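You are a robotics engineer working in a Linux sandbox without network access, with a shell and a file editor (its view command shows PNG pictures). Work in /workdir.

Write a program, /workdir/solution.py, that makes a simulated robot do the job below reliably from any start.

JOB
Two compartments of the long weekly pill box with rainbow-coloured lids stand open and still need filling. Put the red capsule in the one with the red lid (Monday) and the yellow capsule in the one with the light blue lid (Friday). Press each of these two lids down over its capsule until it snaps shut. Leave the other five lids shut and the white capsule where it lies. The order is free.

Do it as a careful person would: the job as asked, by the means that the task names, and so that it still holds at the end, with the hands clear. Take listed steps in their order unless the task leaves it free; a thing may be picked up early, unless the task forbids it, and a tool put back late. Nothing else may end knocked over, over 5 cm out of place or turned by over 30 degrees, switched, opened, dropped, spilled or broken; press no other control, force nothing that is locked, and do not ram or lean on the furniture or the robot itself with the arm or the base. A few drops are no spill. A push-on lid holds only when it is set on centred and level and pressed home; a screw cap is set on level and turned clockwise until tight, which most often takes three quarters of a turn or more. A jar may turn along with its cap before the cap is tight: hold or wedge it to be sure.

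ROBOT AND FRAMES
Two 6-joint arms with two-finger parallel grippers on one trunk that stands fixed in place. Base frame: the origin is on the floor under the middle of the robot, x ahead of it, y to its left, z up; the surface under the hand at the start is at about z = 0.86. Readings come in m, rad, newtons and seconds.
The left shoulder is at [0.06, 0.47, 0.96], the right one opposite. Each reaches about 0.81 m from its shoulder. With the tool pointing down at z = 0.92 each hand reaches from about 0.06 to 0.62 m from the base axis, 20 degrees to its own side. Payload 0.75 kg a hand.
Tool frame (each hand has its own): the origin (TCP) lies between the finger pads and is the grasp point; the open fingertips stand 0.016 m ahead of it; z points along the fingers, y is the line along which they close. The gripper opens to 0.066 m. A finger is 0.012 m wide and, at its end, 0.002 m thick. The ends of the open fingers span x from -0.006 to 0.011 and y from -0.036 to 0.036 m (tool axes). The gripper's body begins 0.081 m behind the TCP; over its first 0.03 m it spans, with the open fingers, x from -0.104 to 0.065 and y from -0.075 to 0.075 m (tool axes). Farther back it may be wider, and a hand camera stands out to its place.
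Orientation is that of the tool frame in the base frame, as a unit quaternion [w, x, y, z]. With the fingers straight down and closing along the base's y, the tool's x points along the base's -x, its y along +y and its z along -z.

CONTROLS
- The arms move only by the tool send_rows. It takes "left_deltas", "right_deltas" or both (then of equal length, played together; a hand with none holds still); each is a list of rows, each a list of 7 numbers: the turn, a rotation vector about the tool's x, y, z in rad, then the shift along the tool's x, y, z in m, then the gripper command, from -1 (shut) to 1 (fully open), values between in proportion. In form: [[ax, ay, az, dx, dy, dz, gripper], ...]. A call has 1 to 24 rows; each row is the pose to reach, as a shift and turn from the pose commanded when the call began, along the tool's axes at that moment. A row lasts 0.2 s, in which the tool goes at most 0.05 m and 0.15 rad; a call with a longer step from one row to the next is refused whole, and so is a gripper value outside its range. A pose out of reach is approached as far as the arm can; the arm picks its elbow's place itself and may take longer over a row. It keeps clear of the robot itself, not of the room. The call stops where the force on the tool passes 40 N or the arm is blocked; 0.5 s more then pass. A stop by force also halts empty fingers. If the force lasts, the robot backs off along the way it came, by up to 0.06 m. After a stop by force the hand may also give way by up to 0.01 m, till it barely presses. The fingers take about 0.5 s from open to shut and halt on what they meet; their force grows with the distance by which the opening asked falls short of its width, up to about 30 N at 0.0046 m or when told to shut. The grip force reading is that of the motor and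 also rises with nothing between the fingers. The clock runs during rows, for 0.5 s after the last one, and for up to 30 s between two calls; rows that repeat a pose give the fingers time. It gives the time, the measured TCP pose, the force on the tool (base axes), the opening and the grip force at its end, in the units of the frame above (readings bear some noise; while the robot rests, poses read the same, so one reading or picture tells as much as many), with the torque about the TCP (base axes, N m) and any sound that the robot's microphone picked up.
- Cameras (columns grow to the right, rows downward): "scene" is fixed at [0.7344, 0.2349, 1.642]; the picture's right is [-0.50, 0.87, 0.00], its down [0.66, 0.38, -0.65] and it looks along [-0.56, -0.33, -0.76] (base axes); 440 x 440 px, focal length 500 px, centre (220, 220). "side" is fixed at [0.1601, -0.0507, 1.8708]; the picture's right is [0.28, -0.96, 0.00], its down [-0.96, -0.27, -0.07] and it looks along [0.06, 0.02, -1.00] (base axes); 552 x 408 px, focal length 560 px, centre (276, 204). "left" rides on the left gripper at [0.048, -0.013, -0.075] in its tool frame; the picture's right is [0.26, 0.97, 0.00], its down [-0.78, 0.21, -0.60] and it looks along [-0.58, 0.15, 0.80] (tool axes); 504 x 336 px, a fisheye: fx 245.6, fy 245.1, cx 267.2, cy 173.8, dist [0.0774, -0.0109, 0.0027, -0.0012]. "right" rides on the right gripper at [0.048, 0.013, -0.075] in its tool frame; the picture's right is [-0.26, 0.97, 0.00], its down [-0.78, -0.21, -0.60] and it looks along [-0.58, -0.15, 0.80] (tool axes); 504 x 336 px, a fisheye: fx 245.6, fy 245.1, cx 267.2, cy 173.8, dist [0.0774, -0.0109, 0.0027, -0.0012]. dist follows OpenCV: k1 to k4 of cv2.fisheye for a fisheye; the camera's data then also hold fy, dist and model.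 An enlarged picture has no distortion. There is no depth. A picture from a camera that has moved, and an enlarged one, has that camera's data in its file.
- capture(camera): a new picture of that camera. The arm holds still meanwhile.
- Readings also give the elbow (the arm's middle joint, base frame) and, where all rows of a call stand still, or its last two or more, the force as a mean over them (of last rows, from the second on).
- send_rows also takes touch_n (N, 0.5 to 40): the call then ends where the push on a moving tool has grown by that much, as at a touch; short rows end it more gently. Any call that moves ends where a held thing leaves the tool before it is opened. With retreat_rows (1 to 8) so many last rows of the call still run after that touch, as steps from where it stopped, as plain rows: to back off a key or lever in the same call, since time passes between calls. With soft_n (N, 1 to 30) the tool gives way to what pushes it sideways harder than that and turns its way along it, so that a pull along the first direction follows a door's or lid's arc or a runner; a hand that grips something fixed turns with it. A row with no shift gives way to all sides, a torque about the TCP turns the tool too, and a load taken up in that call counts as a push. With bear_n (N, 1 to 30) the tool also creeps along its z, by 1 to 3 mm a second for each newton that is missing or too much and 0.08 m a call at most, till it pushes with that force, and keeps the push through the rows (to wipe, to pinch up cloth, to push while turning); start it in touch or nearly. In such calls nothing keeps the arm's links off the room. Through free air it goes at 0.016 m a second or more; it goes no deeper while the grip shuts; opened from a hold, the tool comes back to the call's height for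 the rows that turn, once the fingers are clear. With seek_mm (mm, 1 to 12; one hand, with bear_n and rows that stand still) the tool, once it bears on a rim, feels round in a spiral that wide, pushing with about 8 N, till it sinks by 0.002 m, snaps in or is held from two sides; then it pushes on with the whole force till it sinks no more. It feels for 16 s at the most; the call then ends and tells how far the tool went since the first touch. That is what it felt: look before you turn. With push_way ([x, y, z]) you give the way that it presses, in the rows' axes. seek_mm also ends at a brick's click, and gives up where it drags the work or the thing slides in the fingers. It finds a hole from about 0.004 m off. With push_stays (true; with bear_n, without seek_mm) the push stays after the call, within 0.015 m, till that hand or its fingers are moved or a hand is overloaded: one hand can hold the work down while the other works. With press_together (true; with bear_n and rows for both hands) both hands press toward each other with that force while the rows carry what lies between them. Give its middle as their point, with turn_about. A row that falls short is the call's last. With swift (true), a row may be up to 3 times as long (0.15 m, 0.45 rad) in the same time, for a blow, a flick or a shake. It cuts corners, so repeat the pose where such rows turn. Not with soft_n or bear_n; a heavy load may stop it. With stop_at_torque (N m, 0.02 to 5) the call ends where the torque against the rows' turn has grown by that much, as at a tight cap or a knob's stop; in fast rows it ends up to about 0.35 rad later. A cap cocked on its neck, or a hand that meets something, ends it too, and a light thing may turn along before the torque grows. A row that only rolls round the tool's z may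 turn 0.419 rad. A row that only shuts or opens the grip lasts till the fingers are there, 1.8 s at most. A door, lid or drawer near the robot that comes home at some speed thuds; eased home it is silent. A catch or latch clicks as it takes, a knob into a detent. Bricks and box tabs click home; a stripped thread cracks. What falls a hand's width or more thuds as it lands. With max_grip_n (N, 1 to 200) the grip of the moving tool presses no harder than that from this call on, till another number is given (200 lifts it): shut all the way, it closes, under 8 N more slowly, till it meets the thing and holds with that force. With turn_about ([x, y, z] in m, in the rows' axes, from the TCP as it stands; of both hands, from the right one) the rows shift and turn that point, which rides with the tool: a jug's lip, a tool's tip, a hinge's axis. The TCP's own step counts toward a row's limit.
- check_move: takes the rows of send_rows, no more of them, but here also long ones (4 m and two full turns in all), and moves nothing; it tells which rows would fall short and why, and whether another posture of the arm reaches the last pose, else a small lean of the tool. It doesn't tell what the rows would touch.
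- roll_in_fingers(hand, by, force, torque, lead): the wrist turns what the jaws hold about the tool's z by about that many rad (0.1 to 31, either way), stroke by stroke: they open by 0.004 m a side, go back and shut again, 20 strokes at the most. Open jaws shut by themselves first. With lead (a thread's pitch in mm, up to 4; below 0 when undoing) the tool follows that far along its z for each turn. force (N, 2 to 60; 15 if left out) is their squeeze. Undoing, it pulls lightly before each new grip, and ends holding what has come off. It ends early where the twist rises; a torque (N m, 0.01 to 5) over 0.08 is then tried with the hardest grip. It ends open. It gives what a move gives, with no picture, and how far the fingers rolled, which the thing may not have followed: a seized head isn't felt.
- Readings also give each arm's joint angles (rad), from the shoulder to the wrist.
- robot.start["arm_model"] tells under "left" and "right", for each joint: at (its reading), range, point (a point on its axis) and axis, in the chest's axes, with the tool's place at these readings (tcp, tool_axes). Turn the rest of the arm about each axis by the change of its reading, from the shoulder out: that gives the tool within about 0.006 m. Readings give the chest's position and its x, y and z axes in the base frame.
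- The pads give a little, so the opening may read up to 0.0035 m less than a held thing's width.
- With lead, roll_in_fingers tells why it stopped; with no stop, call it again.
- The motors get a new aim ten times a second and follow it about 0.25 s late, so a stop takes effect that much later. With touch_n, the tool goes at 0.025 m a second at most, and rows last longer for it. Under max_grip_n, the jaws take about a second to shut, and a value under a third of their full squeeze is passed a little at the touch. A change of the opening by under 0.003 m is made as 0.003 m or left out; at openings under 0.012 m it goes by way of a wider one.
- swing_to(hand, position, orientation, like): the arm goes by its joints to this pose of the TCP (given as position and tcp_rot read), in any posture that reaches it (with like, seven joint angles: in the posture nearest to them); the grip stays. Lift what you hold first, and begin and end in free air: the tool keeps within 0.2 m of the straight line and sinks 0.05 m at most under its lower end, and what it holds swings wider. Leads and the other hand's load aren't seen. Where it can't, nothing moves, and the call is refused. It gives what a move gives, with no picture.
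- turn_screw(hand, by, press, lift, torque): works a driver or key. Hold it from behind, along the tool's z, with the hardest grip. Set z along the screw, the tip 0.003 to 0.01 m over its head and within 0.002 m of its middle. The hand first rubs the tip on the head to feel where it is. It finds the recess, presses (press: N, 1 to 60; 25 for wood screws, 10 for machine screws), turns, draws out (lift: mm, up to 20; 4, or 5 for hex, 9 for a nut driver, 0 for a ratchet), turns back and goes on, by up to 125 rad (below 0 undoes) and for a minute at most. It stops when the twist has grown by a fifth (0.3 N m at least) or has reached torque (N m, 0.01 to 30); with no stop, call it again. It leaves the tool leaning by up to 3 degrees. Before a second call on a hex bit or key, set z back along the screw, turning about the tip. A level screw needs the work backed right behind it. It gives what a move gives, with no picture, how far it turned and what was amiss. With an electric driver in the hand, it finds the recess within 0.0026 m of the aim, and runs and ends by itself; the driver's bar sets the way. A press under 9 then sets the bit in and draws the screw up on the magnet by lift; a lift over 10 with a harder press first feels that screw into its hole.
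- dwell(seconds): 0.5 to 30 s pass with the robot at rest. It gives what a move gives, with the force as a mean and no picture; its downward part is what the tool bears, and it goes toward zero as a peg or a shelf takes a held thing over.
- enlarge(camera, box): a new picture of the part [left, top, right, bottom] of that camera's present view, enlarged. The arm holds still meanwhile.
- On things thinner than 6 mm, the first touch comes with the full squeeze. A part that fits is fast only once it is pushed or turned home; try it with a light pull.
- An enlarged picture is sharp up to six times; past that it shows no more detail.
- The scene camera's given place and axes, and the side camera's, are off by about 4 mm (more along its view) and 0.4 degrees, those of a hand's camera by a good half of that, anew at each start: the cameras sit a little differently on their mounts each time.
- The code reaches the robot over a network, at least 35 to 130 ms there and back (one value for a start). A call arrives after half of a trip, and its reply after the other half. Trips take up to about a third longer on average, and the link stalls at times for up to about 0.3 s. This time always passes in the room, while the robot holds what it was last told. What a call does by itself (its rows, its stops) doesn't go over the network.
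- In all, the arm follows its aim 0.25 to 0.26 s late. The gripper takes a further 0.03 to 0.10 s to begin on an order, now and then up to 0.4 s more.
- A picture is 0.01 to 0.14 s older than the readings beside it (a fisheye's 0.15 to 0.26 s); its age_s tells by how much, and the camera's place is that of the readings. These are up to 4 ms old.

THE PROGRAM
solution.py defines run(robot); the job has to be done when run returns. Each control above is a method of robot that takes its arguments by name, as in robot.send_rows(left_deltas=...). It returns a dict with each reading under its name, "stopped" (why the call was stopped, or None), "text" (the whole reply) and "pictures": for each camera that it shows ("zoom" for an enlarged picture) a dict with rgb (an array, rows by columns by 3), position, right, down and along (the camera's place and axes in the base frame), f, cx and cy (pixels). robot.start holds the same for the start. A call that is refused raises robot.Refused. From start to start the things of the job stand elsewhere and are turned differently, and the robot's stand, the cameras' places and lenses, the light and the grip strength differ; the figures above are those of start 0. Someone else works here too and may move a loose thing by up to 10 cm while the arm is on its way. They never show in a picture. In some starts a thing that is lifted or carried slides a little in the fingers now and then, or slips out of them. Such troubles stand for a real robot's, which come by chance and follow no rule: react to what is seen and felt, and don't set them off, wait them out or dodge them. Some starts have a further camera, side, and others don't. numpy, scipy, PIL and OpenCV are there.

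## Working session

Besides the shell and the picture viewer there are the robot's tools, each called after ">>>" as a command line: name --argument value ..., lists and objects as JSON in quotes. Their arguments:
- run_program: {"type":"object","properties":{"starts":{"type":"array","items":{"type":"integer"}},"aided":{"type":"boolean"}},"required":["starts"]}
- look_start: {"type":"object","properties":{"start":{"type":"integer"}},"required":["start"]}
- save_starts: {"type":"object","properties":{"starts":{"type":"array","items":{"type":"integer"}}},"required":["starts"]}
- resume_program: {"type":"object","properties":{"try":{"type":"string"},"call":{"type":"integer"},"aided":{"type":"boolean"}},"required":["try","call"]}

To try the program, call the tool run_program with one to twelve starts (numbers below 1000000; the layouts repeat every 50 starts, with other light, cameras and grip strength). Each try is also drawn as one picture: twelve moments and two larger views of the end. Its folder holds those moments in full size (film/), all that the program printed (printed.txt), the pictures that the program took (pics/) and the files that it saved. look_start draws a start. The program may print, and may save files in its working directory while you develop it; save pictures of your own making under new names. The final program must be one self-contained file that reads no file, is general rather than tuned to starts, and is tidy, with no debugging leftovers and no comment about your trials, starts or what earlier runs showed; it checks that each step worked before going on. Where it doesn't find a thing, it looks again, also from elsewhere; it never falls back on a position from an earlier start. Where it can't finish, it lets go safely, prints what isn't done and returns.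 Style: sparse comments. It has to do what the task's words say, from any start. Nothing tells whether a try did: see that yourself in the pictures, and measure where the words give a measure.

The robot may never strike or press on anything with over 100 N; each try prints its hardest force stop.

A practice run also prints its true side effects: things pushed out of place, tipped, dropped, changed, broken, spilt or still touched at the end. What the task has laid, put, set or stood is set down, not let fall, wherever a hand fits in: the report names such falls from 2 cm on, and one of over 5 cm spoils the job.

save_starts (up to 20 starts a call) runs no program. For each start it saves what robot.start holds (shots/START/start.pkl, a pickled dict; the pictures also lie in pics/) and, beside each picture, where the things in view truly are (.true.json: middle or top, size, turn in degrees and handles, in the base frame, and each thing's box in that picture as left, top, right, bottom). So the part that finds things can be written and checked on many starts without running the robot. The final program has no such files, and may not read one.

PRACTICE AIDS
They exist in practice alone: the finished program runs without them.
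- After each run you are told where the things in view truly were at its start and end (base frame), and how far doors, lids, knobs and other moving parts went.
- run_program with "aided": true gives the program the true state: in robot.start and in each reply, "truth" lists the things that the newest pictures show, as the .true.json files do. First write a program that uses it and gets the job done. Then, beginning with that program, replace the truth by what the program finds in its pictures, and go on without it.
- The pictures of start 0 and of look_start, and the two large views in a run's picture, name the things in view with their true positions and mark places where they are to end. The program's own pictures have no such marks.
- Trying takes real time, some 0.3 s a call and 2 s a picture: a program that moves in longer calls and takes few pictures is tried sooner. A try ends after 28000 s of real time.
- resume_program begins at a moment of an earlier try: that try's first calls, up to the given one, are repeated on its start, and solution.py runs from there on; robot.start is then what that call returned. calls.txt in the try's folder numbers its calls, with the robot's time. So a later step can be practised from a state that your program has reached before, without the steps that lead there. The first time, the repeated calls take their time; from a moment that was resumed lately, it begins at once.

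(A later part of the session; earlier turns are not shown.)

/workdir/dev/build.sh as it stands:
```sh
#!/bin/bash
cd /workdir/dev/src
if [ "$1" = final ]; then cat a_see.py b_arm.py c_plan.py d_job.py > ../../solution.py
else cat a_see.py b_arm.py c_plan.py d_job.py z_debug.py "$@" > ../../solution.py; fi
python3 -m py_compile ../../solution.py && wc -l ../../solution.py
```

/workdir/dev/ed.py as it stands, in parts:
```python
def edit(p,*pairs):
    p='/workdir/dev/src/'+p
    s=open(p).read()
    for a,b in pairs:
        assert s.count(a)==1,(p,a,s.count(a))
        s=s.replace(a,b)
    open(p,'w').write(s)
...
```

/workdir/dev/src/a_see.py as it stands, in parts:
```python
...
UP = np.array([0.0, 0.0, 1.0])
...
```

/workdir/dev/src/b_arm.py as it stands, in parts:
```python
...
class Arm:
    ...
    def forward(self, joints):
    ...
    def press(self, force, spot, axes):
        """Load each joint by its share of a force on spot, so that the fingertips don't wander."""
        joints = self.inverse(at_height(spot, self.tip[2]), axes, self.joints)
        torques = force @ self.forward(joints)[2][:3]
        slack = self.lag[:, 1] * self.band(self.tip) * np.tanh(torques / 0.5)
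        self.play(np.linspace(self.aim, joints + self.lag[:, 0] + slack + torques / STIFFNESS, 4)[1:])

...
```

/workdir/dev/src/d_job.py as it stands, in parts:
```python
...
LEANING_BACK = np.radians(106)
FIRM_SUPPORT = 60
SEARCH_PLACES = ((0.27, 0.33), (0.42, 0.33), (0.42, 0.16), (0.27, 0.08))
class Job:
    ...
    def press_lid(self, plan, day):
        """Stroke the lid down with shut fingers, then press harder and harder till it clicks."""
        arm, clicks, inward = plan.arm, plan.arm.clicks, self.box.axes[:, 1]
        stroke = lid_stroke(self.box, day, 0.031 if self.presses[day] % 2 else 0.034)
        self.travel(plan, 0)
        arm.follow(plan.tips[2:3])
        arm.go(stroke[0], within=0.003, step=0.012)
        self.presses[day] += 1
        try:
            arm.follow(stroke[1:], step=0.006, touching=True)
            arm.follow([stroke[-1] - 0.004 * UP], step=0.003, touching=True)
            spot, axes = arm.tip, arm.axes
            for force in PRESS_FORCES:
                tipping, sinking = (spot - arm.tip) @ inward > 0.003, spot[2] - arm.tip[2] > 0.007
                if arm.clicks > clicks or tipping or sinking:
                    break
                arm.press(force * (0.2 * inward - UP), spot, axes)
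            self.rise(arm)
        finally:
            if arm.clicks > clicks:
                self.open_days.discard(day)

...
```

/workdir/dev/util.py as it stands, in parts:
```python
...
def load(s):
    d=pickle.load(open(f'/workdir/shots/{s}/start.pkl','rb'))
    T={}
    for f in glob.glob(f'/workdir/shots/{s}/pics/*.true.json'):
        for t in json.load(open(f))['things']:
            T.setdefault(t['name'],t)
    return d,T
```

```bash
cd /workdir/dev; cat src/a_see.py; cat src/z_debug.py; cat sum.py t_press.py tr.sh
```

```text
"""Put two capsules into a weekly pill box and snap their lids shut."""
from collections import namedtuple
from itertools import combinations, product

import cv2
import numpy as np
from scipy.optimize import least_squares
from scipy.spatial.transform import Rotation

COUNTER = 0.86
UP = np.array([0.0, 0.0, 1.0])
TIP = np.array([0.003, 0.0, 0.016])  # middle of the fingertips, tool axes
FULL_OPENING = 0.066

# Box axes: x along the week, y toward the hinges, z up from the counter.
PITCH = 0.030
RIM, LID_TOP = 0.022, 0.024
HINGE = np.array([0.0, 0.0205, 0.023])
LID_SIZE = np.array([[-0.0138, 0.001], [0.0138, 0.0467]])
LID_HUES = np.array([4, 31, 54, 105, 199, 232, 275])
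FILLED_DAYS = (1, 2, 3, 5, 6)
CAPSULE_LENGTH, CAPSULE_RADIUS = 0.0187, 0.0037

Dose = namedtuple("Dose", "colour hue name day")
DOSES = (Dose("red", 4, "Monday", 0), Dose("yellow", 46, "Friday", 4))
Capsule = namedtuple("Capsule", "centre yaw length quality")


class Trouble(Exception):
    pass


def norm(vectors):
    return np.linalg.norm(vectors, axis=-1)


def turn(vector):
    return cv2.Rodrigues(np.asarray(vector, float))[0]


def turn_vector(matrix):
    return Rotation.from_matrix(matrix).as_rotvec()


def heading(vector):
    return np.arctan2(vector[1], vector[0])


def wrap(angle, period=2 * np.pi):
    return (angle + period / 2) % period - period / 2


def at_height(point, z):
    return np.array([point[0], point[1], z])


def grid(*axes):
    return np.array(list(product(*axes)), float)


# ---------------------------------------------------------------- seeing

class View:
    """A picture, white-balanced on the counter, with its camera."""

    def __init__(self, picture, origin=None, axes=None):
        self.origin = np.array(picture["position"]) if origin is None else origin
        self.axes = np.array([picture[k] for k in ("right", "down", "along")]) if axes is None else axes
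        self.focal = np.array([picture["f"], picture.get("fy", picture["f"])])
        self.middle = np.array([picture["cx"], picture["cy"]]) - 0.5
        self.dist = picture["dist"] if picture.get("model") == "fisheye" else None
        rgb = picture["rgb"].astype(np.float32) / 255
        some = rgb[::3, ::3].reshape(-1, 3)
        grey = some[(some.min(1) > 0.6 * some.max(1)) & (some.max(1) < 0.98)]
        if len(grey) > 200:
            bright = grey[grey.max(1) >= np.percentile(grey.max(1), 65)]
            rgb /= np.median(bright / bright.mean(1, keepdims=True), axis=0)
        self.hue, self.saturation, self.value = cv2.split(cv2.cvtColor(rgb, cv2.COLOR_RGB2HSV))
        red, green, blue = cv2.split(rgb)
        self.chroma = np.dstack([red - (green + blue) / 2, 0.866 * (green - blue)])

    def bend(self, angle):
        return 1 + np.polyval([*self.dist[::-1], 0], angle ** 2)

    def project(self, points):
        local = (points - self.origin) @ self.axes.T
        if self.dist is None:
            scale = 1 / np.maximum(local[..., 2], 1e-3)
        else:
            radius = norm(local[..., :2]) + 1e-12
            angle = np.minimum(np.arctan2(radius, local[..., 2]), 1.6)
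            scale = angle * self.bend(angle) / radius
        return local[..., :2] * scale[..., None] * self.focal + self.middle

    def rays(self, pixels):
        flat = (pixels - self.middle) / self.focal
        depth = np.ones(flat.shape[:-1])
        if self.dist is not None:
            angle = radius = norm(flat) + 1e-12
            for _ in range(8):
                angle = radius / self.bend(angle)
            depth = radius / np.tan(angle)
        return np.concatenate([flat, depth[..., None]], axis=-1) @ self.axes

    def on_level(self, pixels, z):
        rays = self.rays(pixels)
        return self.origin + rays * ((z - self.origin[2]) / np.minimum(rays[..., 2:], -1e-3))

    def pixels_per_metre(self, point):
        return self.focal[0] / norm(point - self.origin)

    def sample(self, image, pixels, smooth=True):
        flat = pixels.reshape(-1, pixels.shape[-2], 2).astype(np.float32)
        values = cv2.remap(image, flat, None, cv2.INTER_LINEAR if smooth else cv2.INTER_NEAREST)
        return values.reshape(pixels.shape[:-1] + image.shape[2:])

    def inside(self, pixels, margin=4):
        return np.all((pixels > margin) & (pixels < np.array(self.value.shape[::-1]) - 1 - margin), axis=-1)

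    def tinted(self, hue, saturation=0.2, spread=11):
        return (np.abs(wrap(self.hue - hue, 360)) < spread) & (self.saturation > saturation) & (self.value > 0.1)

    def lid_mask(self, day):
        return self.tinted(LID_HUES[day], 0.33 if day in (1, 2) else 0.17, 11 if day < 3 else 17)


def blobs(mask, least):
    count, labels, stats, _ = cv2.connectedComponentsWithStats(mask.astype(np.uint8))
    for label in range(1, count):
        left, top, width, height, area = stats[label]
        if area >= least:
            rows, columns = np.nonzero(labels[top:top + height, left:left + width] == label)
            yield np.column_stack([columns + left, rows + top]).astype(float)


def find_edges(view, points, along, inward, reach, strength):
    """Look across model edges for the steepest fall of strength(pixels)."""
    start = view.project(points)
    tangent = view.project(points + 0.001 * along) - start
    normal = tangent[:, ::-1] * [1, -1] / norm(tangent)[:, None]
    normal *= np.sign(np.sum(normal * (start - view.project(points + inward)), axis=1))[:, None]
    reach = np.ceil(reach)
    steps = np.arange(-reach - 1, reach + 1.1, 0.5)
    profile = strength(start[:, None] + normal[:, None] * steps[:, None])
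    fall, steps = profile[:, :-4] - profile[:, 4:], steps[2:-2]
    best = np.clip(np.argmax(fall * (1 - 0.5 * (steps / reach) ** 2), axis=1), 1, len(steps) - 2)
    before, peak, after = (fall[np.arange(len(best)), best + k] for k in (-1, 0, 1))
    shift = 0.25 * (before - after) / np.minimum(before - 2 * peak + after, -1e-6)
    return start + normal * (steps[best] + np.clip(shift, -0.5, 0.5))[:, None], normal, peak


def fit_edges(view, points, pixels, normals, pivot, motion, spread, tolerance):
    """Robustly fit a small turn about pivot and a shift that lay the points on their edges."""
    def misses(scaled):
        moved = (points - pivot) @ turn(scaled[:3] * spread[:3]).T + pivot + scaled[3:] * spread[3:]
        return np.r_[np.sum((view.project(moved) - pixels) * normals, axis=1) / tolerance, scaled]

    def loss(squares):
        cauchy = np.array([np.log1p(squares), 1 / (1 + squares), -1 / (1 + squares) ** 2])
        cauchy[:, -6:] = squares[-6:], np.ones(6), np.zeros(6)
        return cauchy

    fit = least_squares(misses, motion / spread, loss=loss, max_nfev=25)
    return fit.x * spread, np.abs(fit.fun[:-6]) * tolerance


def finger_outline(opening):
    """Points on the fingers' visible edges, with each edge's direction and its way inward."""
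    points, along, inward = [], [], []
    for side in (-1, 1):
        for start, way, lengths in (([-0.0015, 0, 0.016], [-0.33, 0.082, -1], np.linspace(0.003, 0.026, 10)),
                                    ([-0.0015, 0, 0.016], [1, 0, 0], np.linspace(0.0025, 0.0075, 6)),
                                    ([0.0083, 0.0018, 0.016], [0.214, 0.393, -1], np.linspace(0.003, 0.026, 10))):
            for length in lengths:
                point = np.add(start, np.multiply(way, length)) + [0, opening / 2, 0]
                points.append(point * [1, side, 1])
                along.append(np.multiply(way, [1, side, 1]))
                inward.append((np.array([0.003, opening / 2 + 0.003, 0.005]) - point) * [1, side, 1])
    return np.array(points), np.array(along), np.array(inward)


def camera_on_fingers(view, opening):
    """The true place and axes of a hand camera (view in tool axes), from the fingers' outline."""
    points, along, inward = finger_outline(opening)
    spread, motion = np.array([0.005] * 3 + [0.003] * 3), np.zeros(6)
    for reach in (13, 9, 5, 3):
        moved = (points - view.origin) @ turn(motion[:3]).T + view.origin + motion[3:]
        pixels, normals, contrast = find_edges(view, moved, along, inward, reach,
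                                               lambda at: -np.minimum(view.sample(view.value, at), 0.6))
        good = contrast > 0.06
        motion, misses = fit_edges(view, points[good], pixels[good], normals[good], view.origin,
                                   motion, spread, max(reach / 4, 0.8))
    if np.sum(misses < 1) < 36:
        return None
    return view.origin - turn(motion[:3]).T @ motion[3:], view.axes @ turn(motion[:3])


class Box:
    def __init__(self, origin, axes, support=0):
        self.origin, self.axes, self.support = origin, axes, support
        self.yaw = heading(axes[:, 0])

    def place(self, points, day=3):
        return (np.asarray(points) + [(day - 3) * PITCH, 0, 0]) @ self.axes.T + self.origin

    def local(self, points, day=3):
        return (points - self.origin) @ self.axes - [(day - 3) * PITCH, 0, 0]


def on_lid(spots, angle=0.0):
    """Spots (across, out from the hinge) of a lid's top face, in its compartment's axes."""
    spots = np.asarray(spots, float)
    axes = np.array([[1, 0, 0], [0, -np.cos(angle), np.sin(angle)]])
    return HINGE + spots @ axes + 0.0008 * np.array([0, np.sin(angle), np.cos(angle)])


LID_SPOTS = grid(np.linspace(-0.012, 0.012, 5), np.linspace(0.003, 0.045, 8))


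def spot_box(view, guess):
    """A rough level pose of the box, from the colours of the five shut lids."""
    level = COUNTER + LID_TOP
    labels = np.zeros(view.value.shape, np.uint8)
    labels[view.value > 0.22] = 9
    patches = []
    for day in FILLED_DAYS:
        mask = view.lid_mask(day)
        labels[mask] = day
        for pixels in blobs(mask, 15):
            spots = view.on_level(pixels[::1 + len(pixels) // 300], level)
            centre = spots.mean(0)
            if 0.1 < centre[0] < 0.62 and abs(centre[1]) < 0.55 and 0.004 < norm(spots.std(0)) < 0.03:
                patches.append((day, centre))
    poses = [[*(centre - guess.place([0, -0.003, 0], day) + guess.origin)[:2], guess.yaw] for day, centre in patches if guess]
    for (first, here), (second, there) in combinations(patches, 2):
        gap = (second - first) * PITCH
        if gap and abs(norm(there - here) - gap) < 0.01 + 0.15 * gap:
            yaw = heading(there - here)
            centre = (here + there) / 2 - turn(yaw * UP) @ [((first + second) / 2 - 3) * PITCH, -0.003, 0]
            poses.append([*centre[:2], yaw])
    if not poses:
        return None
    model = np.concatenate([on_lid(LID_SPOTS) + [(day - 3) * PITCH, 0, 0] for day in FILLED_DAYS])
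    wanted = np.repeat(FILLED_DAYS, len(LID_SPOTS))

    def scores(tried):
        x, y, yaw = tried.T[..., None]
        flat = (model[:, 0] + 1j * model[:, 1]) * np.exp(1j * yaw) + x + 1j * y
        pixels = view.project(np.stack([flat.real, flat.imag, np.full(flat.shape, level)], axis=-1))
        seen = view.sample(labels, pixels, smooth=False)
        return np.sum((seen == wanted) - 0.3 * ((seen != wanted) & (seen > 0)), axis=1)

    poses = np.array(poses)
    pose = poses[np.argmax(scores(poses))]
    for step in (0.004, 0.004, 0.004, 0.002, 0.002, 0.002, 0.001, 0.001):
        tried = pose + grid(*[(0, -step, step)] * 3) * [1, 1, 12]
        pose = tried[np.argmax(scores(tried))]
    if scores(pose[None])[0] < 22:
        return None
    return Box(np.array([*pose[:2], COUNTER]), turn(pose[2] * UP))


def lid_outlines():
    points, along, inward, days = [], [], [], []
    for day, axis, end, share in product(FILLED_DAYS, (0, 1), (0, 1), np.linspace(0.1, 0.9, 9)):
        spot = LID_SIZE[0] + share * (LID_SIZE[1] - LID_SIZE[0])
        spot[axis] = LID_SIZE[end, axis]
        points.append(on_lid(spot) + [(day - 3) * PITCH, 0, -0.0003])
        along.append(np.eye(3)[1 - axis])
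        inward.append(0.1 * (on_lid(LID_SIZE.mean(0)) - on_lid(spot)))
        days.append(day)
    return np.array(points), np.array(along), np.array(inward), np.array(days)


LID_OUTLINES = lid_outlines()


def find_box(view, guess=None, tilt=0.001):
    """The box's pose fitted to its lids' edges; tilt is how far off level the view may be."""
    rough = spot_box(view, guess)
    if rough is None:
        return None
    points, along, inward, days = LID_OUTLINES
    points, along, inward = rough.place(points), along @ rough.axes.T, inward @ rough.axes.T
    tint = np.exp(-1j * np.radians(LID_HUES[days]))[:, None]

    def strength(pixels):
        colour = view.sample(view.chroma, pixels) @ [1, 1j] * tint
        return np.maximum(colour.real - np.maximum(np.abs(colour.imag) - 0.2 * colour.real, 0), 0)

    pivot = points[np.argmin(norm(view.project(points) - view.middle))]
    scale = view.pixels_per_metre(pivot)
    spread, motion = np.array([tilt, tilt, 0.1, 0.01, 0.01, 0.15 * tilt]), np.zeros(6)
    for reach in (0.006, 0.005, 0.004, 0.003, 0.002, 0.0015):
        moved = (points - pivot) @ turn(motion[:3]).T + pivot + motion[3:]
        pixels, normals, contrast = find_edges(view, moved, along, inward, 1.5 + reach * scale, strength)
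        within, beyond = (view.sample(view.value, pixels + k * normals) for k in (-3, 4))
        good = (contrast > 0.035) & view.inside(pixels) & (beyond > 0.3 * within)
        if good.sum() < 25:
            return None
        motion, misses = fit_edges(view, points[good], pixels[good], normals[good], pivot,
                                   motion, spread, max(reach * scale / 4, 0.7))
    support = int(np.sum(misses < 1))
    if support < max(25, 0.5 * good.sum()):
        return None
    spin = turn(motion[:3])
    return Box(spin @ (rough.origin - pivot) + pivot + motion[3:], spin @ rough.axes, support)


def lid_angle(view, box, day):
    """How far a lid stands open, or None if the view doesn't show it."""
    angles = np.radians(np.arange(0, 126, 2))
    spots = grid(*np.linspace(*LID_SIZE, 24).T)
    pixels = view.project(np.array([box.place(on_lid(spots, angle), day) for angle in angles]))
    mask = cv2.morphologyEx(view.lid_mask(day).astype(np.float32), cv2.MORPH_CLOSE, np.ones((5, 5)))
    coloured = view.sample(mask, pixels).mean(axis=1)
    areas = np.array([cv2.contourArea(cv2.convexHull(outline.astype(np.float32))) for outline in pixels])
    best = np.argmax((coloured - 0.45) * areas)
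    return angles[best] if coloured[best] > 0.5 else None


def find_capsules(view, dose, level=COUNTER + CAPSULE_RADIUS):
    """Capsule-sized blobs of the dose's colour; those on a bare, pale surface come first."""
    found = []
    core = view.tinted(dose.hue, 0.5, 12)
    mask = cv2.morphologyEx(view.tinted(dose.hue, 0.4, 13).astype(np.uint8), cv2.MORPH_CLOSE, np.ones((3, 3)))
    for pixels in blobs(mask, 6):
        columns, rows = pixels.astype(int).T
        if core[rows, columns].mean() < 0.3 or not view.inside(pixels, 1).all():
            continue
        hull = cv2.convexHull(pixels.astype(np.float32))
        spots = view.on_level(hull[:, 0].astype(float), level)
        shape = cv2.moments((spots[:, :2] * 1000).astype(np.float32))
        if shape["m00"] < 15:
            continue
        centre = np.array([shape["m10"] / shape["m00"] / 1000, shape["m01"] / shape["m00"] / 1000, level])
        if not (0.15 < centre[0] < 0.66 and abs(centre[1]) < 0.65):
            continue
        sight = centre - view.origin
        slant = CAPSULE_RADIUS * 1000 * sight[:2] / sight[2]
        spread = np.array([[shape["mu20"], shape["mu11"]], [shape["mu11"], shape["mu02"]]]) / shape["m00"]
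        way = np.linalg.eigh(spread - 0.27 * np.outer(slant, slant))[1][:, 1]
        blur = 1 / view.pixels_per_metre(centre)
        length, width = np.ptp(spots[:, :2] @ way) + 0.7 * blur, np.ptp(spots[:, :2] @ [-way[1], way[0]]) + 0.7 * blur
        size = max(abs(np.log(length / CAPSULE_LENGTH)), 0.6 * abs(np.log(width / 0.0085)))
        ring = np.linspace(0, 2 * np.pi, 24, endpoint=False)
        reach = np.max(norm(pixels - pixels.mean(0))) * 1.2 + 3
        around = pixels.mean(0) + reach * np.column_stack([np.cos(ring), np.sin(ring)])
        bare = np.mean((view.sample(view.saturation, around) < 0.36) & (view.sample(view.value, around) > 0.2))
        if size < 0.45 and len(pixels) > 0.6 * cv2.contourArea(hull):
            found.append(Capsule(centre, heading(way), length, (1 - size) * bare ** 2))
    return sorted(found, key=lambda capsule: -capsule.quality)


def lies_in(view, box, dose):
    """Whether the dose's colour shows through the mouth of its compartment."""
    mouth = view.project(box.place(grid(np.linspace(-0.0125, 0.0125, 26), np.linspace(-0.0165, 0.0155, 33), [RIM]), dose.day))
    return view.sample(view.tinted(dose.hue, 0.45, 13).astype(np.float32), mouth).sum() > 25


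def clutter(view, spots):
    """The sharpest contrast that the view shows within reach of each spot on the counter."""
    image = np.dstack([view.value, view.chroma])
    detail = norm(cv2.GaussianBlur(image, None, 0.8) - cv2.GaussianBlur(image, None, 3))
    disc = np.array([point for point in grid(*[np.linspace(-0.036, 0.036, 19)] * 2, [0]) if norm(point) < 0.037])
    pixels = view.project(spots[:, None] + disc)
    return np.where(view.inside(pixels), view.sample(detail, pixels), 0.05).max(axis=1)


# ---- development wrapper
import pickle as _pickle, traceback as _tb
np.set_printoptions(precision=1, suppress=True, linewidth=200)
_LOG, _STATE = [], dict(n=0, truth=None, depth=0)


def _mm(v):
    return np.round(np.asarray(v, float) * 1000, 1)


def _wrap(cls, name, show):
    if not hasattr(cls, name):
        return
    inner = getattr(cls, name)

    def outer(self, *a, **k):
        try:
            out = inner(self, *a, **k)
        except Exception as e:
            print(f"   !{name}: {type(e).__name__} {e}")
            raise
        show(self, out, *a, **k)
        return out
    setattr(cls, name, outer)


def _follow(arm, out, tips, *a, **k):
    r = arm.reply
    extra = [l for l in r["text"].splitlines() if not l.startswith(("clock", "left", "right", "chest"))]
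    lid = [(t["name"][:3], t["now"]) for t in r.get("truth") or [] if t["name"] in ("monday lid", "friday lid")]
    print(f"#{_STATE['n']} t{r['clock']} {arm.name[0]} to {_mm(tips[-1])} err {_mm(arm.tip - tips[-1])} F {r[arm.name + '_force']} w {arm.width}", *extra)


def _look(arm, view):
    r = _STATE["reply"]
    _LOG.append(dict(n=_STATE["n"], arm=arm.name, pic=r["pictures"][arm.name], origin=view.origin, axes=view.axes, tip=arm.tip, tool=arm.axes,
                     skew=arm.skew, truth=r.get("truth"), box=None if _STATE["job"].box is None else (_STATE["job"].box.origin, _STATE["job"].box.axes),
                     stack=[f.name for f in _tb.extract_stack() if f.name != "outer"][-4:-1]))
    if r.get("truth"):
        (lambda *a: a[1:] and print(*a))("      truth", *[f"{t['name'][:4]} {_mm(t['centre'])} y{t['yaw']} t{t['tilt']}" if "yaw" in t else f"{t['name'][:3]}lid {t['now']}"
                               for t in r["truth"] if t["name"] in ("iron capsule", "fish oil capsule", "weekly pill box", "monday lid", "friday lid")
                               and _STATE.get(t["name"]) != (_STATE.update({t["name"]: str({k: v for k, v in t.items() if k != "box"})}) or _STATE[t["name"]])])


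def _ang(axes):
    return None if axes is None else np.degrees(Rotation.from_matrix(axes * [-1, 1, -1]).as_euler("ZXY")).round()


_wrap(Arm, "follow", _follow)
_wrap(Arm, "look", _look)
_wrap(Arm, "grip", lambda arm, out, o: print(f"#{_STATE['n']} grip {o} w {arm.width} f {arm.reply[arm.name + '_finger_force']}"))
_wrap(Job, "survey_capsule", lambda job, c, dose: print("== survey", dose.colour, c and (_mm(c.centre), round(np.degrees(c.yaw)), round(float(c.quality), 2))))
_wrap(Job, "survey_box", lambda job, c: print("== box", _mm(job.box.origin), round(np.degrees(job.box.yaw), 1)))


def _wrapf(name, show):
    inner = globals()[name]

    def outer(*a, **k):
        out = inner(*a, **k)
        show(out, *a, **k)
        return out
    globals()[name] = outer


_wrapf("lid_angle", lambda out, view, box, day: print("   lid angle", day, out and round(np.degrees(out))))
_wrapf("lies_in", lambda out, *a: print("   lies in", out))
_wrapf("find_box", lambda out, *a: print("   box support", out and out.support))
_wrapf("find_capsules", lambda out, view, dose, *a: view.dist is None and print(f"   #{_STATE['n']} f{view.focal[0]:.0f}", *[f"{_mm(c.centre[:2])} q{c.quality:.2f}" for c in out[:4]]))
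for _name in ("pick", "lay_down", "insert", "swing_lid", "press_lid"):
    _wrap(Job, _name, lambda job, out, *a, _name=_name: print("== done", _name, out if out is not None else ""))
_wrap(Job, "spot", lambda job, c, arm, *a: print(f"#{_STATE['n']} spot", _mm(c.centre), "rel", _mm((c.centre - arm.tip) @ arm.axes), round(np.degrees(c.yaw)), f"len {c.length * 1000:.1f} q {c.quality:.2f}"))
_wrap(Job, "see_box", lambda job, off, arm, *a, **k: print(f"#{_STATE['n']} box", _mm(job.box.origin), round(np.degrees(job.box.yaw), 1), "off", off and _mm(off), "skew", np.degrees(turn_vector(arm.skew))))
_wrap(Job, "travel", lambda job, out, plan, *a: print(f"   plan {plan.cost:.1f}", _ang(plan.axes[0])))
_wrap(Arm, "press", lambda arm, out, f, *a: print(f"#{_STATE['n']} press {-f[2]:.0f} tip {_mm(arm.tip)} F {arm.reply[arm.name + '_force']} clicks {arm.clicks}"))


class _Proxy:
    def __init__(self, robot):
        self._robot, self.start = robot, robot.start
        if globals().get("_NOSIDE"):
            self.start = dict(robot.start, pictures={k: v for k, v in robot.start["pictures"].items() if k != "side"})

    def __getattr__(self, name):
        inner = getattr(self._robot, name)
        if isinstance(inner, type):
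            return inner

        def call(*a, **k):
            _STATE["n"] += 1
            _STATE["reply"] = inner(*a, **k)
            return _STATE["reply"]
        return call


_run, _init = run, Job.__init__


def _job_init(self, robot):
    _STATE["job"] = self
    _init(self, robot)


Job.__init__ = _job_init


def run(robot):
    import contextlib, io
    text = io.StringIO()
    try:
        with contextlib.redirect_stdout(text):
            _run(_Proxy(robot))
    except Exception:
        text.write(_tb.format_exc())
        print(_tb.format_exc()[-150:])
    open("trace.txt", "w").write(text.getvalue())
    print(*[l[:150] for l in text.getvalue().splitlines() if not l.startswith(("#", " ", "=", "Monday: the", "Friday: the"))][-8:], sep="\n")
    _pickle.dump(_LOG, open("log.pkl", "wb"))
import sys,glob,os,re,pickle,numpy as np
for run in sys.argv[1:]:
  for d in sorted(glob.glob(f'/workdir/runs/{run}*'),key=lambda d:(d.split('_start')[0],int(re.sub(r'\D','',d.split('_start')[1])))):
    T=open(d+'/trace.txt').read().splitlines(); L=pickle.load(open(d+'/log.pkl','rb'))
    pr=[];last=None;cl=0
    for l in T:
        m=re.match(r'#\d+ press (\d+)',l)
        if m: last=m[1]
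        if l.startswith('== done press_lid'): pr.append(last or '0'); last=None
    plans=[float(l.split()[1]) for l in T if l.startswith('   plan')]
    ang=[l.split()[3] for l in T if 'lid angle' in l]
    moves=[];ref={}
    for e in L:
        big=0
        for t in e['truth'] or []:
            if t['name'] in('weekly pill box','monday compartment','friday compartment'):
                c=np.array(t.get('centre',t.get('top'))[:2])
                if t['name'] in ref and ref[t['name']][0]==prev: big=max(big,np.linalg.norm(c-ref[t['name']][1]))
                ref[t['name']]=(e['n'],c)
        if big>0.0025: moves.append(f"{prev}-{e['n']}:{big*1000:.0f}")
        if any(v[0]==e['n'] for v in ref.values()) or not ref: prev=e['n']
    print(os.path.basename(d),'press',','.join(pr),'ang',','.join(ang),'maxplan',max(plans or [0]),'relays',sum('done lay_down' in l for l in T),'moves',*moves)
    n=0
    for l in T:
        m=re.match(r'#(\d+)',l)
        if m: n=m[1]
        if l.startswith(('Setback','Not done','Traceback')): print('    ',n,l[:150])
import sys,glob,os,re,numpy as np
def vec(s): return np.array(s.split(),float)
for run in sys.argv[1:]:
  for d in sorted(glob.glob(f'/workdir/runs/{run}*')):
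    out=[];yaw=0;prev=None;ser=[]
    for l in open(d+'/trace.txt'):
        m=re.match(r'#\d+ box \[.*?\] (\S+)',l)
        if m: yaw=np.radians(float(m[1]))
        m=re.match(r'#\d+ t\S+ (?P<a>.) to \[(.*?)\] err \[(.*?)\]',l)
        if m: prev=vec(m[2])+vec(m[3]); arm=m['a']
        m=re.match(r'#\d+ press (\d+) tip \[(.*?)\] F \[(.*?)\]',l)
        if m:
            dd=vec(m[2])-prev; r=prev[:2]-[60,470 if arm=='l' else -470]; r/=np.linalg.norm(r); ser.append((int(m[1]),dd[0]*np.cos(yaw)+dd[1]*np.sin(yaw),-dd[0]*np.sin(yaw)+dd[1]*np.cos(yaw),dd[2],dd[:2]@r))
        if 'done press_lid' in l or '!press_lid' in l:
            if ser: f,x,y,z,F=ser[-1]; out.append(f'{f}N x{x:.0f} y{y:.1f} r{F:.0f}')
            ser=[]
    print(os.path.basename(d)[4:],' | '.join(out))
#!/bin/bash
# tr.sh RUN [from-call] [to-call]: compact trace
f=$(ls -d /workdir/runs/$1* | head -1)/trace.txt
awk -v a=${2:-0} -v b=${3:-99999} '/^#[0-9]/{n=substr($1,2)+0} n>=a&&n<=b' $f | sed -E 's/ F \[[^]]*\]//; s/ +/ /g; s/\[ /[/g; s/ t[0-9]+\.[0-9] / /' | cut -c1-150
```

```bash
cd /workdir/dev; ls ../runs; python3 t_press.py 015; python3 sum.py 015
```

```text
003_start0
004_start0
004_start2
005_start2
006_start0
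007_start0
008_start0
009_start0
010_start0
010_start1
011_start1
011_start2
011_start3
011_start4
011_start5
011_start6
012_start10
012_start11
012_start12
012_start13
012_start14
012_start7
012_start8
012_start9
013_start13
013_start15
013_start16
013_start17
013_start18
013_start19
013_start20
013_start21
014_start5
015_start18
015_start22
015_start23
015_start24
015_start25
015_start26
start18 8N x-4 y7.7 r-4 | 16N x2 y1.2 r-0
start22 8N x-1 y2.6 r-0 | 28N x13 y10.5 r-2
start23 12N x1 y4.0 r-3 | 16N x0 y2.9 r-2
start24 8N x-0 y1.4 r-1 | 8N x0 y1.3 r-1
start25 12N x-1 y-0.7 r-1 | 12N x2 y10.1 r-1
start26 16N x2 y10.9 r-2 | 20N x1 y15.6 r-4
015_start18 press 8,16 ang 92,84 maxplan 1.4 relays 0 moves 54-71:8 97-104:3
     39 Setback: the box has moved.
015_start22 press 8,28 ang 86,98 maxplan 3.6 relays 0 moves 43-63:4
015_start23 press 12,16 ang 82,88 maxplan 9.2 relays 1 moves 44-51:3 64-81:4
015_start24 press 8,8 ang 86,88 maxplan 4.5 relays 1 moves
015_start25 press 12,12 ang 86,88 maxplan 3.9 relays 0 moves 48-59:3 59-78:3
015_start26 press 16,20 ang 88,88 maxplan 2.0 relays 1 moves 67-86:13
```

```bash
cd /workdir/dev; python3 t_press.py 011 012 013 014; ./tr.sh 015_start18 28 56; ./tr.sh 015_start26 60 90
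```

```text
start1 8N x0 y1.3 r-1 | 20N x0 y4.5 r-4
start2 16N x3 y-2.6 r-4
start3 16N x-0 y-0.0 r-0 | 20N x-1 y2.6 r-2
start4 30N x-0 y2.1 r-2 | 8N x1 y-0.8 r-1
start5 25N x-2 y-0.7 r-1 | 25N x-1 y0.0 r-1
start6 12N x1 y-0.2 r-1
start10 12N x0 y-0.4 r-0
start11 20N x1 y2.6 r-3 | 8N x0 y0.1 r-0
start12 8N x0 y-0.2 r-0 | 20N x-1 y-0.8 r-1
start13 25N x4 y0.7 r-4 | 12N x0 y-0.0 r-0
start14 25N x-1 y0.1 r-1 | 20N x-6 y2.9 r-5
start7 12N x-0 y-0.6 r-1 | 25N x-1 y-1.3 r-1
start8 20N x-1 y0.3 r-1 | 16N x-3 y3.0 r-2
start9 25N x-5 y0.4 r-5 | 25N x0 y-0.4 r-1
start13 20N x3 y-0.2 r-3 | 16N x1 y-0.1 r-1
start15 12N x-0 y1.3 r-1 | 12N x-1 y0.4 r-1
start16 25N x-0 y0.1 r-0 | 25N x-1 y-0.1 r-1
start17 20N x4 y1.2 r-4 | 16N x4 y0.6 r-4
start18 34N x4 y-1.6 r-4 | 34N x4 y-1.4 r-4 | 34N x4 y-1.1 r-4 | 34N x0 y-0.8 r-1 | 34N x1 y-0.4 r-1 | 34N x1 y-0.8 r-1 | 34N x10 y-12.1 r-15
start19 20N x1 y1.9 r-2 | 25N x3 y-0.5 r-3
start20 8N x0 y1.3 r-1 | 12N x-2 y2.3 r-3
start21 25N x4 y-0.3 r-3 | 20N x1 y-0.1 r-1
#28 box [313.7 -119.5 860.5] -68.0 off 1.4 skew [1.1 -0.6 -0. ]
#29 l to [279.9 -36. 888.5] err [-1.1 0.5 -0.8] w 0.007
#30 l to [279.9 -36. 872.5] err [-0.4 0.3 0.5] w 0.007
#31 grip 0.0125 w 0.0127 f 0.1
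#32 l to [277.3 -23.9 955. ] err [-0.7 -0.7 3.2] w 0.013
== done insert 
#33 grip 0.055 w 0.0548 f 0.0
 truth iron [284. -32. 867.] y8.0 t45 monlid 120.0 frilid 120.0 week [313. -117. 871.] y-68.0 t0
 box support 171
#34 box [311.6 -117.2 861.1] -68.1 off 3.2 skew [1.2 -0.4 -0. ]
 lies in True
#35 l to [313.8 -6.9 955. ] err [-0.4 -0.9 0. ] w 0.0548
 plan 1.0 [-68. -10. -10.]
 box support 144
#36 box [312.6 -117. 862.3] -68.0 off 1.5 skew [1.5 -0.6 -0. ]
#37 l to [314.5 -7. 955. ] err [-0.8 0.4 -2.4] w 0.0367
 plan 0.6 [-68. -10. -10.]
#38 l to [308.4 -21.6 892.1] err [-0.3 1.6 -1. ] w 0.0367
 box support 61
#39 box [336.2 -111.5 862. ] -77.8 off 41.3 skew [1.4 -1.4 0. ]
 !swing_lid: Trouble the box has moved
Setback: the box has moved.
#40 l to [315.5 -3.9 955. ] err [0.2 -0.3 -0.6] w 0.0367
#41 l to [358.3 9.8 955. ] err [0.7 0.2 2.4] w 0.0548
 plan 1.1 [-78. -15. -20.]
 box support 126
#42 box [315.2 -117. 862.9] -68.3 off 38.2 skew [1.6 -0.9 0. ]
#43 l to [317.6 -7.2 955. ] err [1.3 -0.5 -1.1] w 0.0548
 plan 0.8 [-68. -10. -10.]
 box support 141
#44 box [312.7 -117.3 861.7] -68.1 off 3.1 skew [1.5 -0.9 0. ]
#45 l to [314.8 -7.2 955. ] err [-0.5 1.1 -0.8] w 0.0359
 plan 0.6 [-68. -10. -10.]
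#46 l to [308.7 -21.9 891.6] err [-0.6 -0.8 -0.2] w 0.0359
 box support 58
#47 box [312.7 -117.3 861.7] -68.1 off None skew [1.5 -0.9 0. ]
#48 l to [308.7 -21.9 891.6] err [-0.5 -0.6 -1.5] w 0.0359
#49 grip 0.016379275780520255 w 0.0181 f 0.0
#50 l to [302.9 -24.2 897. ] err [-0.1 0.8 0.1] w 0.0181
#51 grip 0.036379275780520255 w 0.0359 f 0.0
#52 l to [273.6 -22.7 955. ] err [-0. 0.4 1.6] w 0.0359
== done swing_lid 
#53 l to [262.4 -28.2 955. ] err [0.1 -0.1 0.8] w 0.0551
 plan 0.9 [-68. 0. -10.]
 truth iron [283. -32. 867.] y8.0 t45 monlid 92.6 frilid 120.0
 box support 164
#54 box [311.1 -117.1 860.8] -67.9 off 2.2 skew [1.2 -0.9 0. ]
 lid angle 0 92
#55 l to [260.5 -27.9 955. ] err [0.1 1.6 -1.3] w 0.0373
 plan 0.7 [-68. 0. -10.]
#56 l to [315.3 -18.3 947.8] err [-0.1 -1.1 -0.5] w 0.0103
#60 box [365.7 -71.2 861.8] 71.2 off 2.5 skew [0.6 2.2 -0. ]
#61 r to [308.1 -146.5 891.5] err [0.4 -0.1 0.5] w 0.0343
#62 grip 0.013287674675403194 w 0.0136 f 0.1
#63 r to [313.5 -148.4 896. ] err [1. -0.3 -0.7] w 0.0133
#64 grip 0.033287674675403195 w 0.0333 f 0.0
#65 r to [333.5 -155.6 955. ] err [0.8 0.1 -3.3] w 0.0333
== done swing_lid 
#66 r to [349.3 -160.7 955. ] err [0.2 0.4 1.7] w 0.0553
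 plan 0.0 [71. 0. 0.]
 truth iron [328. -160. 867.] y-13.0 t99 monlid 87.8 frilid 120.0
 box support 173
#67 box [365.7 -76.5 860.7] 70.2 off 6.2 skew [0.9 1.7 0. ]
 lid angle 0 88
#68 r to [347.8 -165.7 955. ] err [0.1 -1.2 1.5] w 0.0374
 plan 0.0 [70. 0. 0.]
#69 r to [296.7 -147.3 947.7] err [-0. 0.6 -0.7] w 0.0136
#70 r to [296.7 -147.3 922.7] err [-1.6 0.3 -0.5] w 0.0
#71 r to [347.8 -165.7 888.6] err [1.2 -0.3 -0.2] w 0.0
#72 r to [347.8 -165.7 884.6] err [1.9 0.3 3.1] w 0.0
#73 press 8 tip [348. -164.1 887.4] clicks 0
#74 press 12 tip [344.4 -161.7 887.1] clicks 0
#75 press 16 tip [340.2 -159.5 885. ] clicks 1
#76 r to [339.6 -159.6 955. ] err [-0.5 -0.8 0.8] w 0.0
== done press_lid 
#77 r to [250. -480. 1080.] err [-1.5 1. 1.3] w 0.0
 box support 136
 box support 160
== box [356. -61. 860.] 68.6
 #81 f549 [400.3 -274.5] q0.94
 #82 f2434 [400.8 -274.5] q0.88
 #82 f577 [399.9 -265.9] q0.91
 #83 f3480 [399.7 -265.8] q0.88
== survey yellow (array([399.7, -265.8, 863.7]), 121, 0.88)
#85 r to [399.7 -265.8 955. ] err [0.2 1.2 -4.2] w 0.0553
 plan 0.4 [121. 0. 0.]
 truth iron [318. -154. 867.] y-13.0 t99 monlid -0.0 frilid 120.0 week [356. -72. 871.] y69.0 t0
#86 spot [402.6 -277.2 863.7] rel [9.1 5.2 87.4] 121 len 18.2 q 0.96
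#87 r to [401.9 -276.5 900. ] err [-0.2 0.2 -0.9] w 0.0315
#88 spot [402.6 -276.2 863.7] rel [-0.9 -0.5 35.4] 123 len 19.2 q 0.95
#89 r to [402.6 -276.2 875. ] err [0. 0.1 1.7] w 0.0196
#90 spot [402.6 -275.7 863.7] rel [-0.7 -0. 13. ] 122 len 19.4 q 0.88Traceback (most recent call last):
  File "/workdir/dev/t_press.py", line 6, in <module>
    for l in open(d+'/trace.txt'):
             ~~~~^^^^^^^^^^^^^^^^
FileNotFoundError: [Errno 2] No such file or directory: '/workdir/runs/014_start5/trace.txt'
```

```bash
cd /workdir/dev; cat > t_conf.py <<'EOF'
import glob,re,pickle,os
rows=[]
for d in sorted(glob.glob('/workdir/runs/01[1-9]*')+glob.glob('/workdir/runs/0[2-9]*')):
    if not os.path.exists(d+'/trace.txt'): continue
    L={e['n']:e for e in pickle.load(open(d+'/log.pkl','rb'))}
    sup=None
    for l in open(d+'/trace.txt'):
        m=re.match(r'   box support (\S+)',l)
        if m: sup=m[1]
        m=re.match(r'#(\d+) box .* off (\S+)',l)
        if m and int(m[1]) in L and 'confirm_box' in L[int(m[1])]['stack']:
            rows.append((int(sup) if sup!='None' else 0,m[2],L[int(m[1])]['stack'][0][:5],os.path.basename(d)))
rows.sort()
print(len(rows))
print(*[f'{a}:{b}({c})' for a,b,c,d in rows[:70]])
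print(*[f'{a}:{b}({c} {d})' for a,b,c,d in rows if b!='None' and float(b)>5])
EOF
python3 t_conf.py
```

```text
112
0:None(swing) 29:2.1(swing) 30:None(swing) 41:23.4(swing) 45:1.6(inser) 47:None(inser) 50:None(swing) 53:1.8(swing) 53:None(swing) 57:2.5(inser) 58:None(swing) 59:2.0(inser) 61:41.3(swing) 62:4.0(swing) 63:0.6(swing) 63:0.8(swing) 64:5.5(swing) 68:1.3(inser) 69:1.5(swing) 69:1.8(swing) 71:1.1(swing) 71:1.3(swing) 71:2.4(swing) 73:1.3(swing) 75:1.4(swing) 75:4.4(swing) 76:1.1(swing) 78:2.2(swing) 79:1.3(swing) 80:0.7(swing) 80:1.3(swing) 82:1.3(inser) 82:1.6(swing) 83:0.6(inser) 83:1.0(swing) 84:2.0(swing) 87:8.0(swing) 89:1.3(inser) 89:1.5(swing) 89:1.7(inser) 90:3.4(swing) 91:2.3(inser) 91:3.3(swing) 92:0.7(swing) 93:1.2(swing) 94:1.6(inser) 94:1.6(swing) 95:1.0(inser) 95:1.8(inser) 96:1.5(inser) 96:1.6(swing) 97:2.4(swing) 97:2.9(swing) 101:1.3(swing) 101:1.7(swing) 102:0.5(swing) 103:1.4(inser) 104:0.4(swing) 107:0.8(inser) 107:1.8(swing) 108:1.4(swing) 108:1.8(inser) 109:0.9(inser) 111:0.6(inser) 111:0.9(inser) 111:5.7(swing) 112:1.1(inser) 116:3.9(inser) 117:0.9(inser) 120:0.8(inser)
41:23.4(swing 013_start15) 61:41.3(swing 015_start18) 64:5.5(swing 013_start20) 87:8.0(swing 012_start9) 111:5.7(swing 012_start11)
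```

```bash
cd /workdir/dev; python3 - <<'EOF'
from ed import *
edit('src/d_job.py',
 ("arm.press(force * (0.2 * inward - UP), spot, axes)","arm.press(force, spot, axes)"),
 ("FIRM_SUPPORT = 60","FIRM_SUPPORT = 70"))
edit('src/b_arm.py',
 ('"""Load each joint by its share of a force on spot, so that the fingertips don\'t wander."""','"""Load each joint by its share of a downward force on spot, so that the fingertips don\'t wander."""'),
 ("torques = force @ self.forward(joints)[2][:3]","torques = -force * self.forward(joints)[2][2]"))
edit('src/z_debug.py',("press {-f[2]:.0f}","press {f:.0f}"))
EOF
./build.sh; ls ../runs/013_start18; cat ed.py
```

```text
1137 ../../solution.py
calls.txt
film
film.png
log.pkl
pics
printed.txt
solution.py
trace.txt
def edit(p,*pairs):
    p='/workdir/dev/src/'+p
    s=open(p).read()
    for a,b in pairs:
        assert s.count(a)==1,(p,a,s.count(a))
        s=s.replace(a,b)
    open(p,'w').write(s)
def between(p,a,b,new):
    p='/workdir/dev/src/'+p
    s=open(p).read(); i=s.index(a); j=s.index(b,i) if b else len(s)
    open(p,'w').write(s[:i]+new+s[j:])Traceback (most recent call last):
  File "<stdin>", line 2, in <module>
  File "/workdir/dev/ed.py", line 3, in edit
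    s=open(p).read()
      ~~~~^^^
FileNotFoundError: [Errno 2] No such file or directory: '/workdir/dev/src/src/d_job.py'
```

```bash
cd /workdir/dev; python3 - <<'EOF'
from ed import *
edit('d_job.py',
 ("arm.press(force * (0.2 * inward - UP), spot, axes)","arm.press(force, spot, axes)"),
 ("FIRM_SUPPORT = 60","FIRM_SUPPORT = 70"))
edit('b_arm.py',
 ('"""Load each joint by its share of a force on spot, so that the fingertips don\'t wander."""','"""Load each joint by its share of a downward force on spot, so that the fingertips don\'t wander."""'),
 ("torques = force @ self.forward(joints)[2][:3]","torques = -force * self.forward(joints)[2][2]"))
edit('z_debug.py',("press {-f[2]:.0f}","press {f:.0f}"))
EOF
./build.sh
```

```text
1137 ../../solution.py
```

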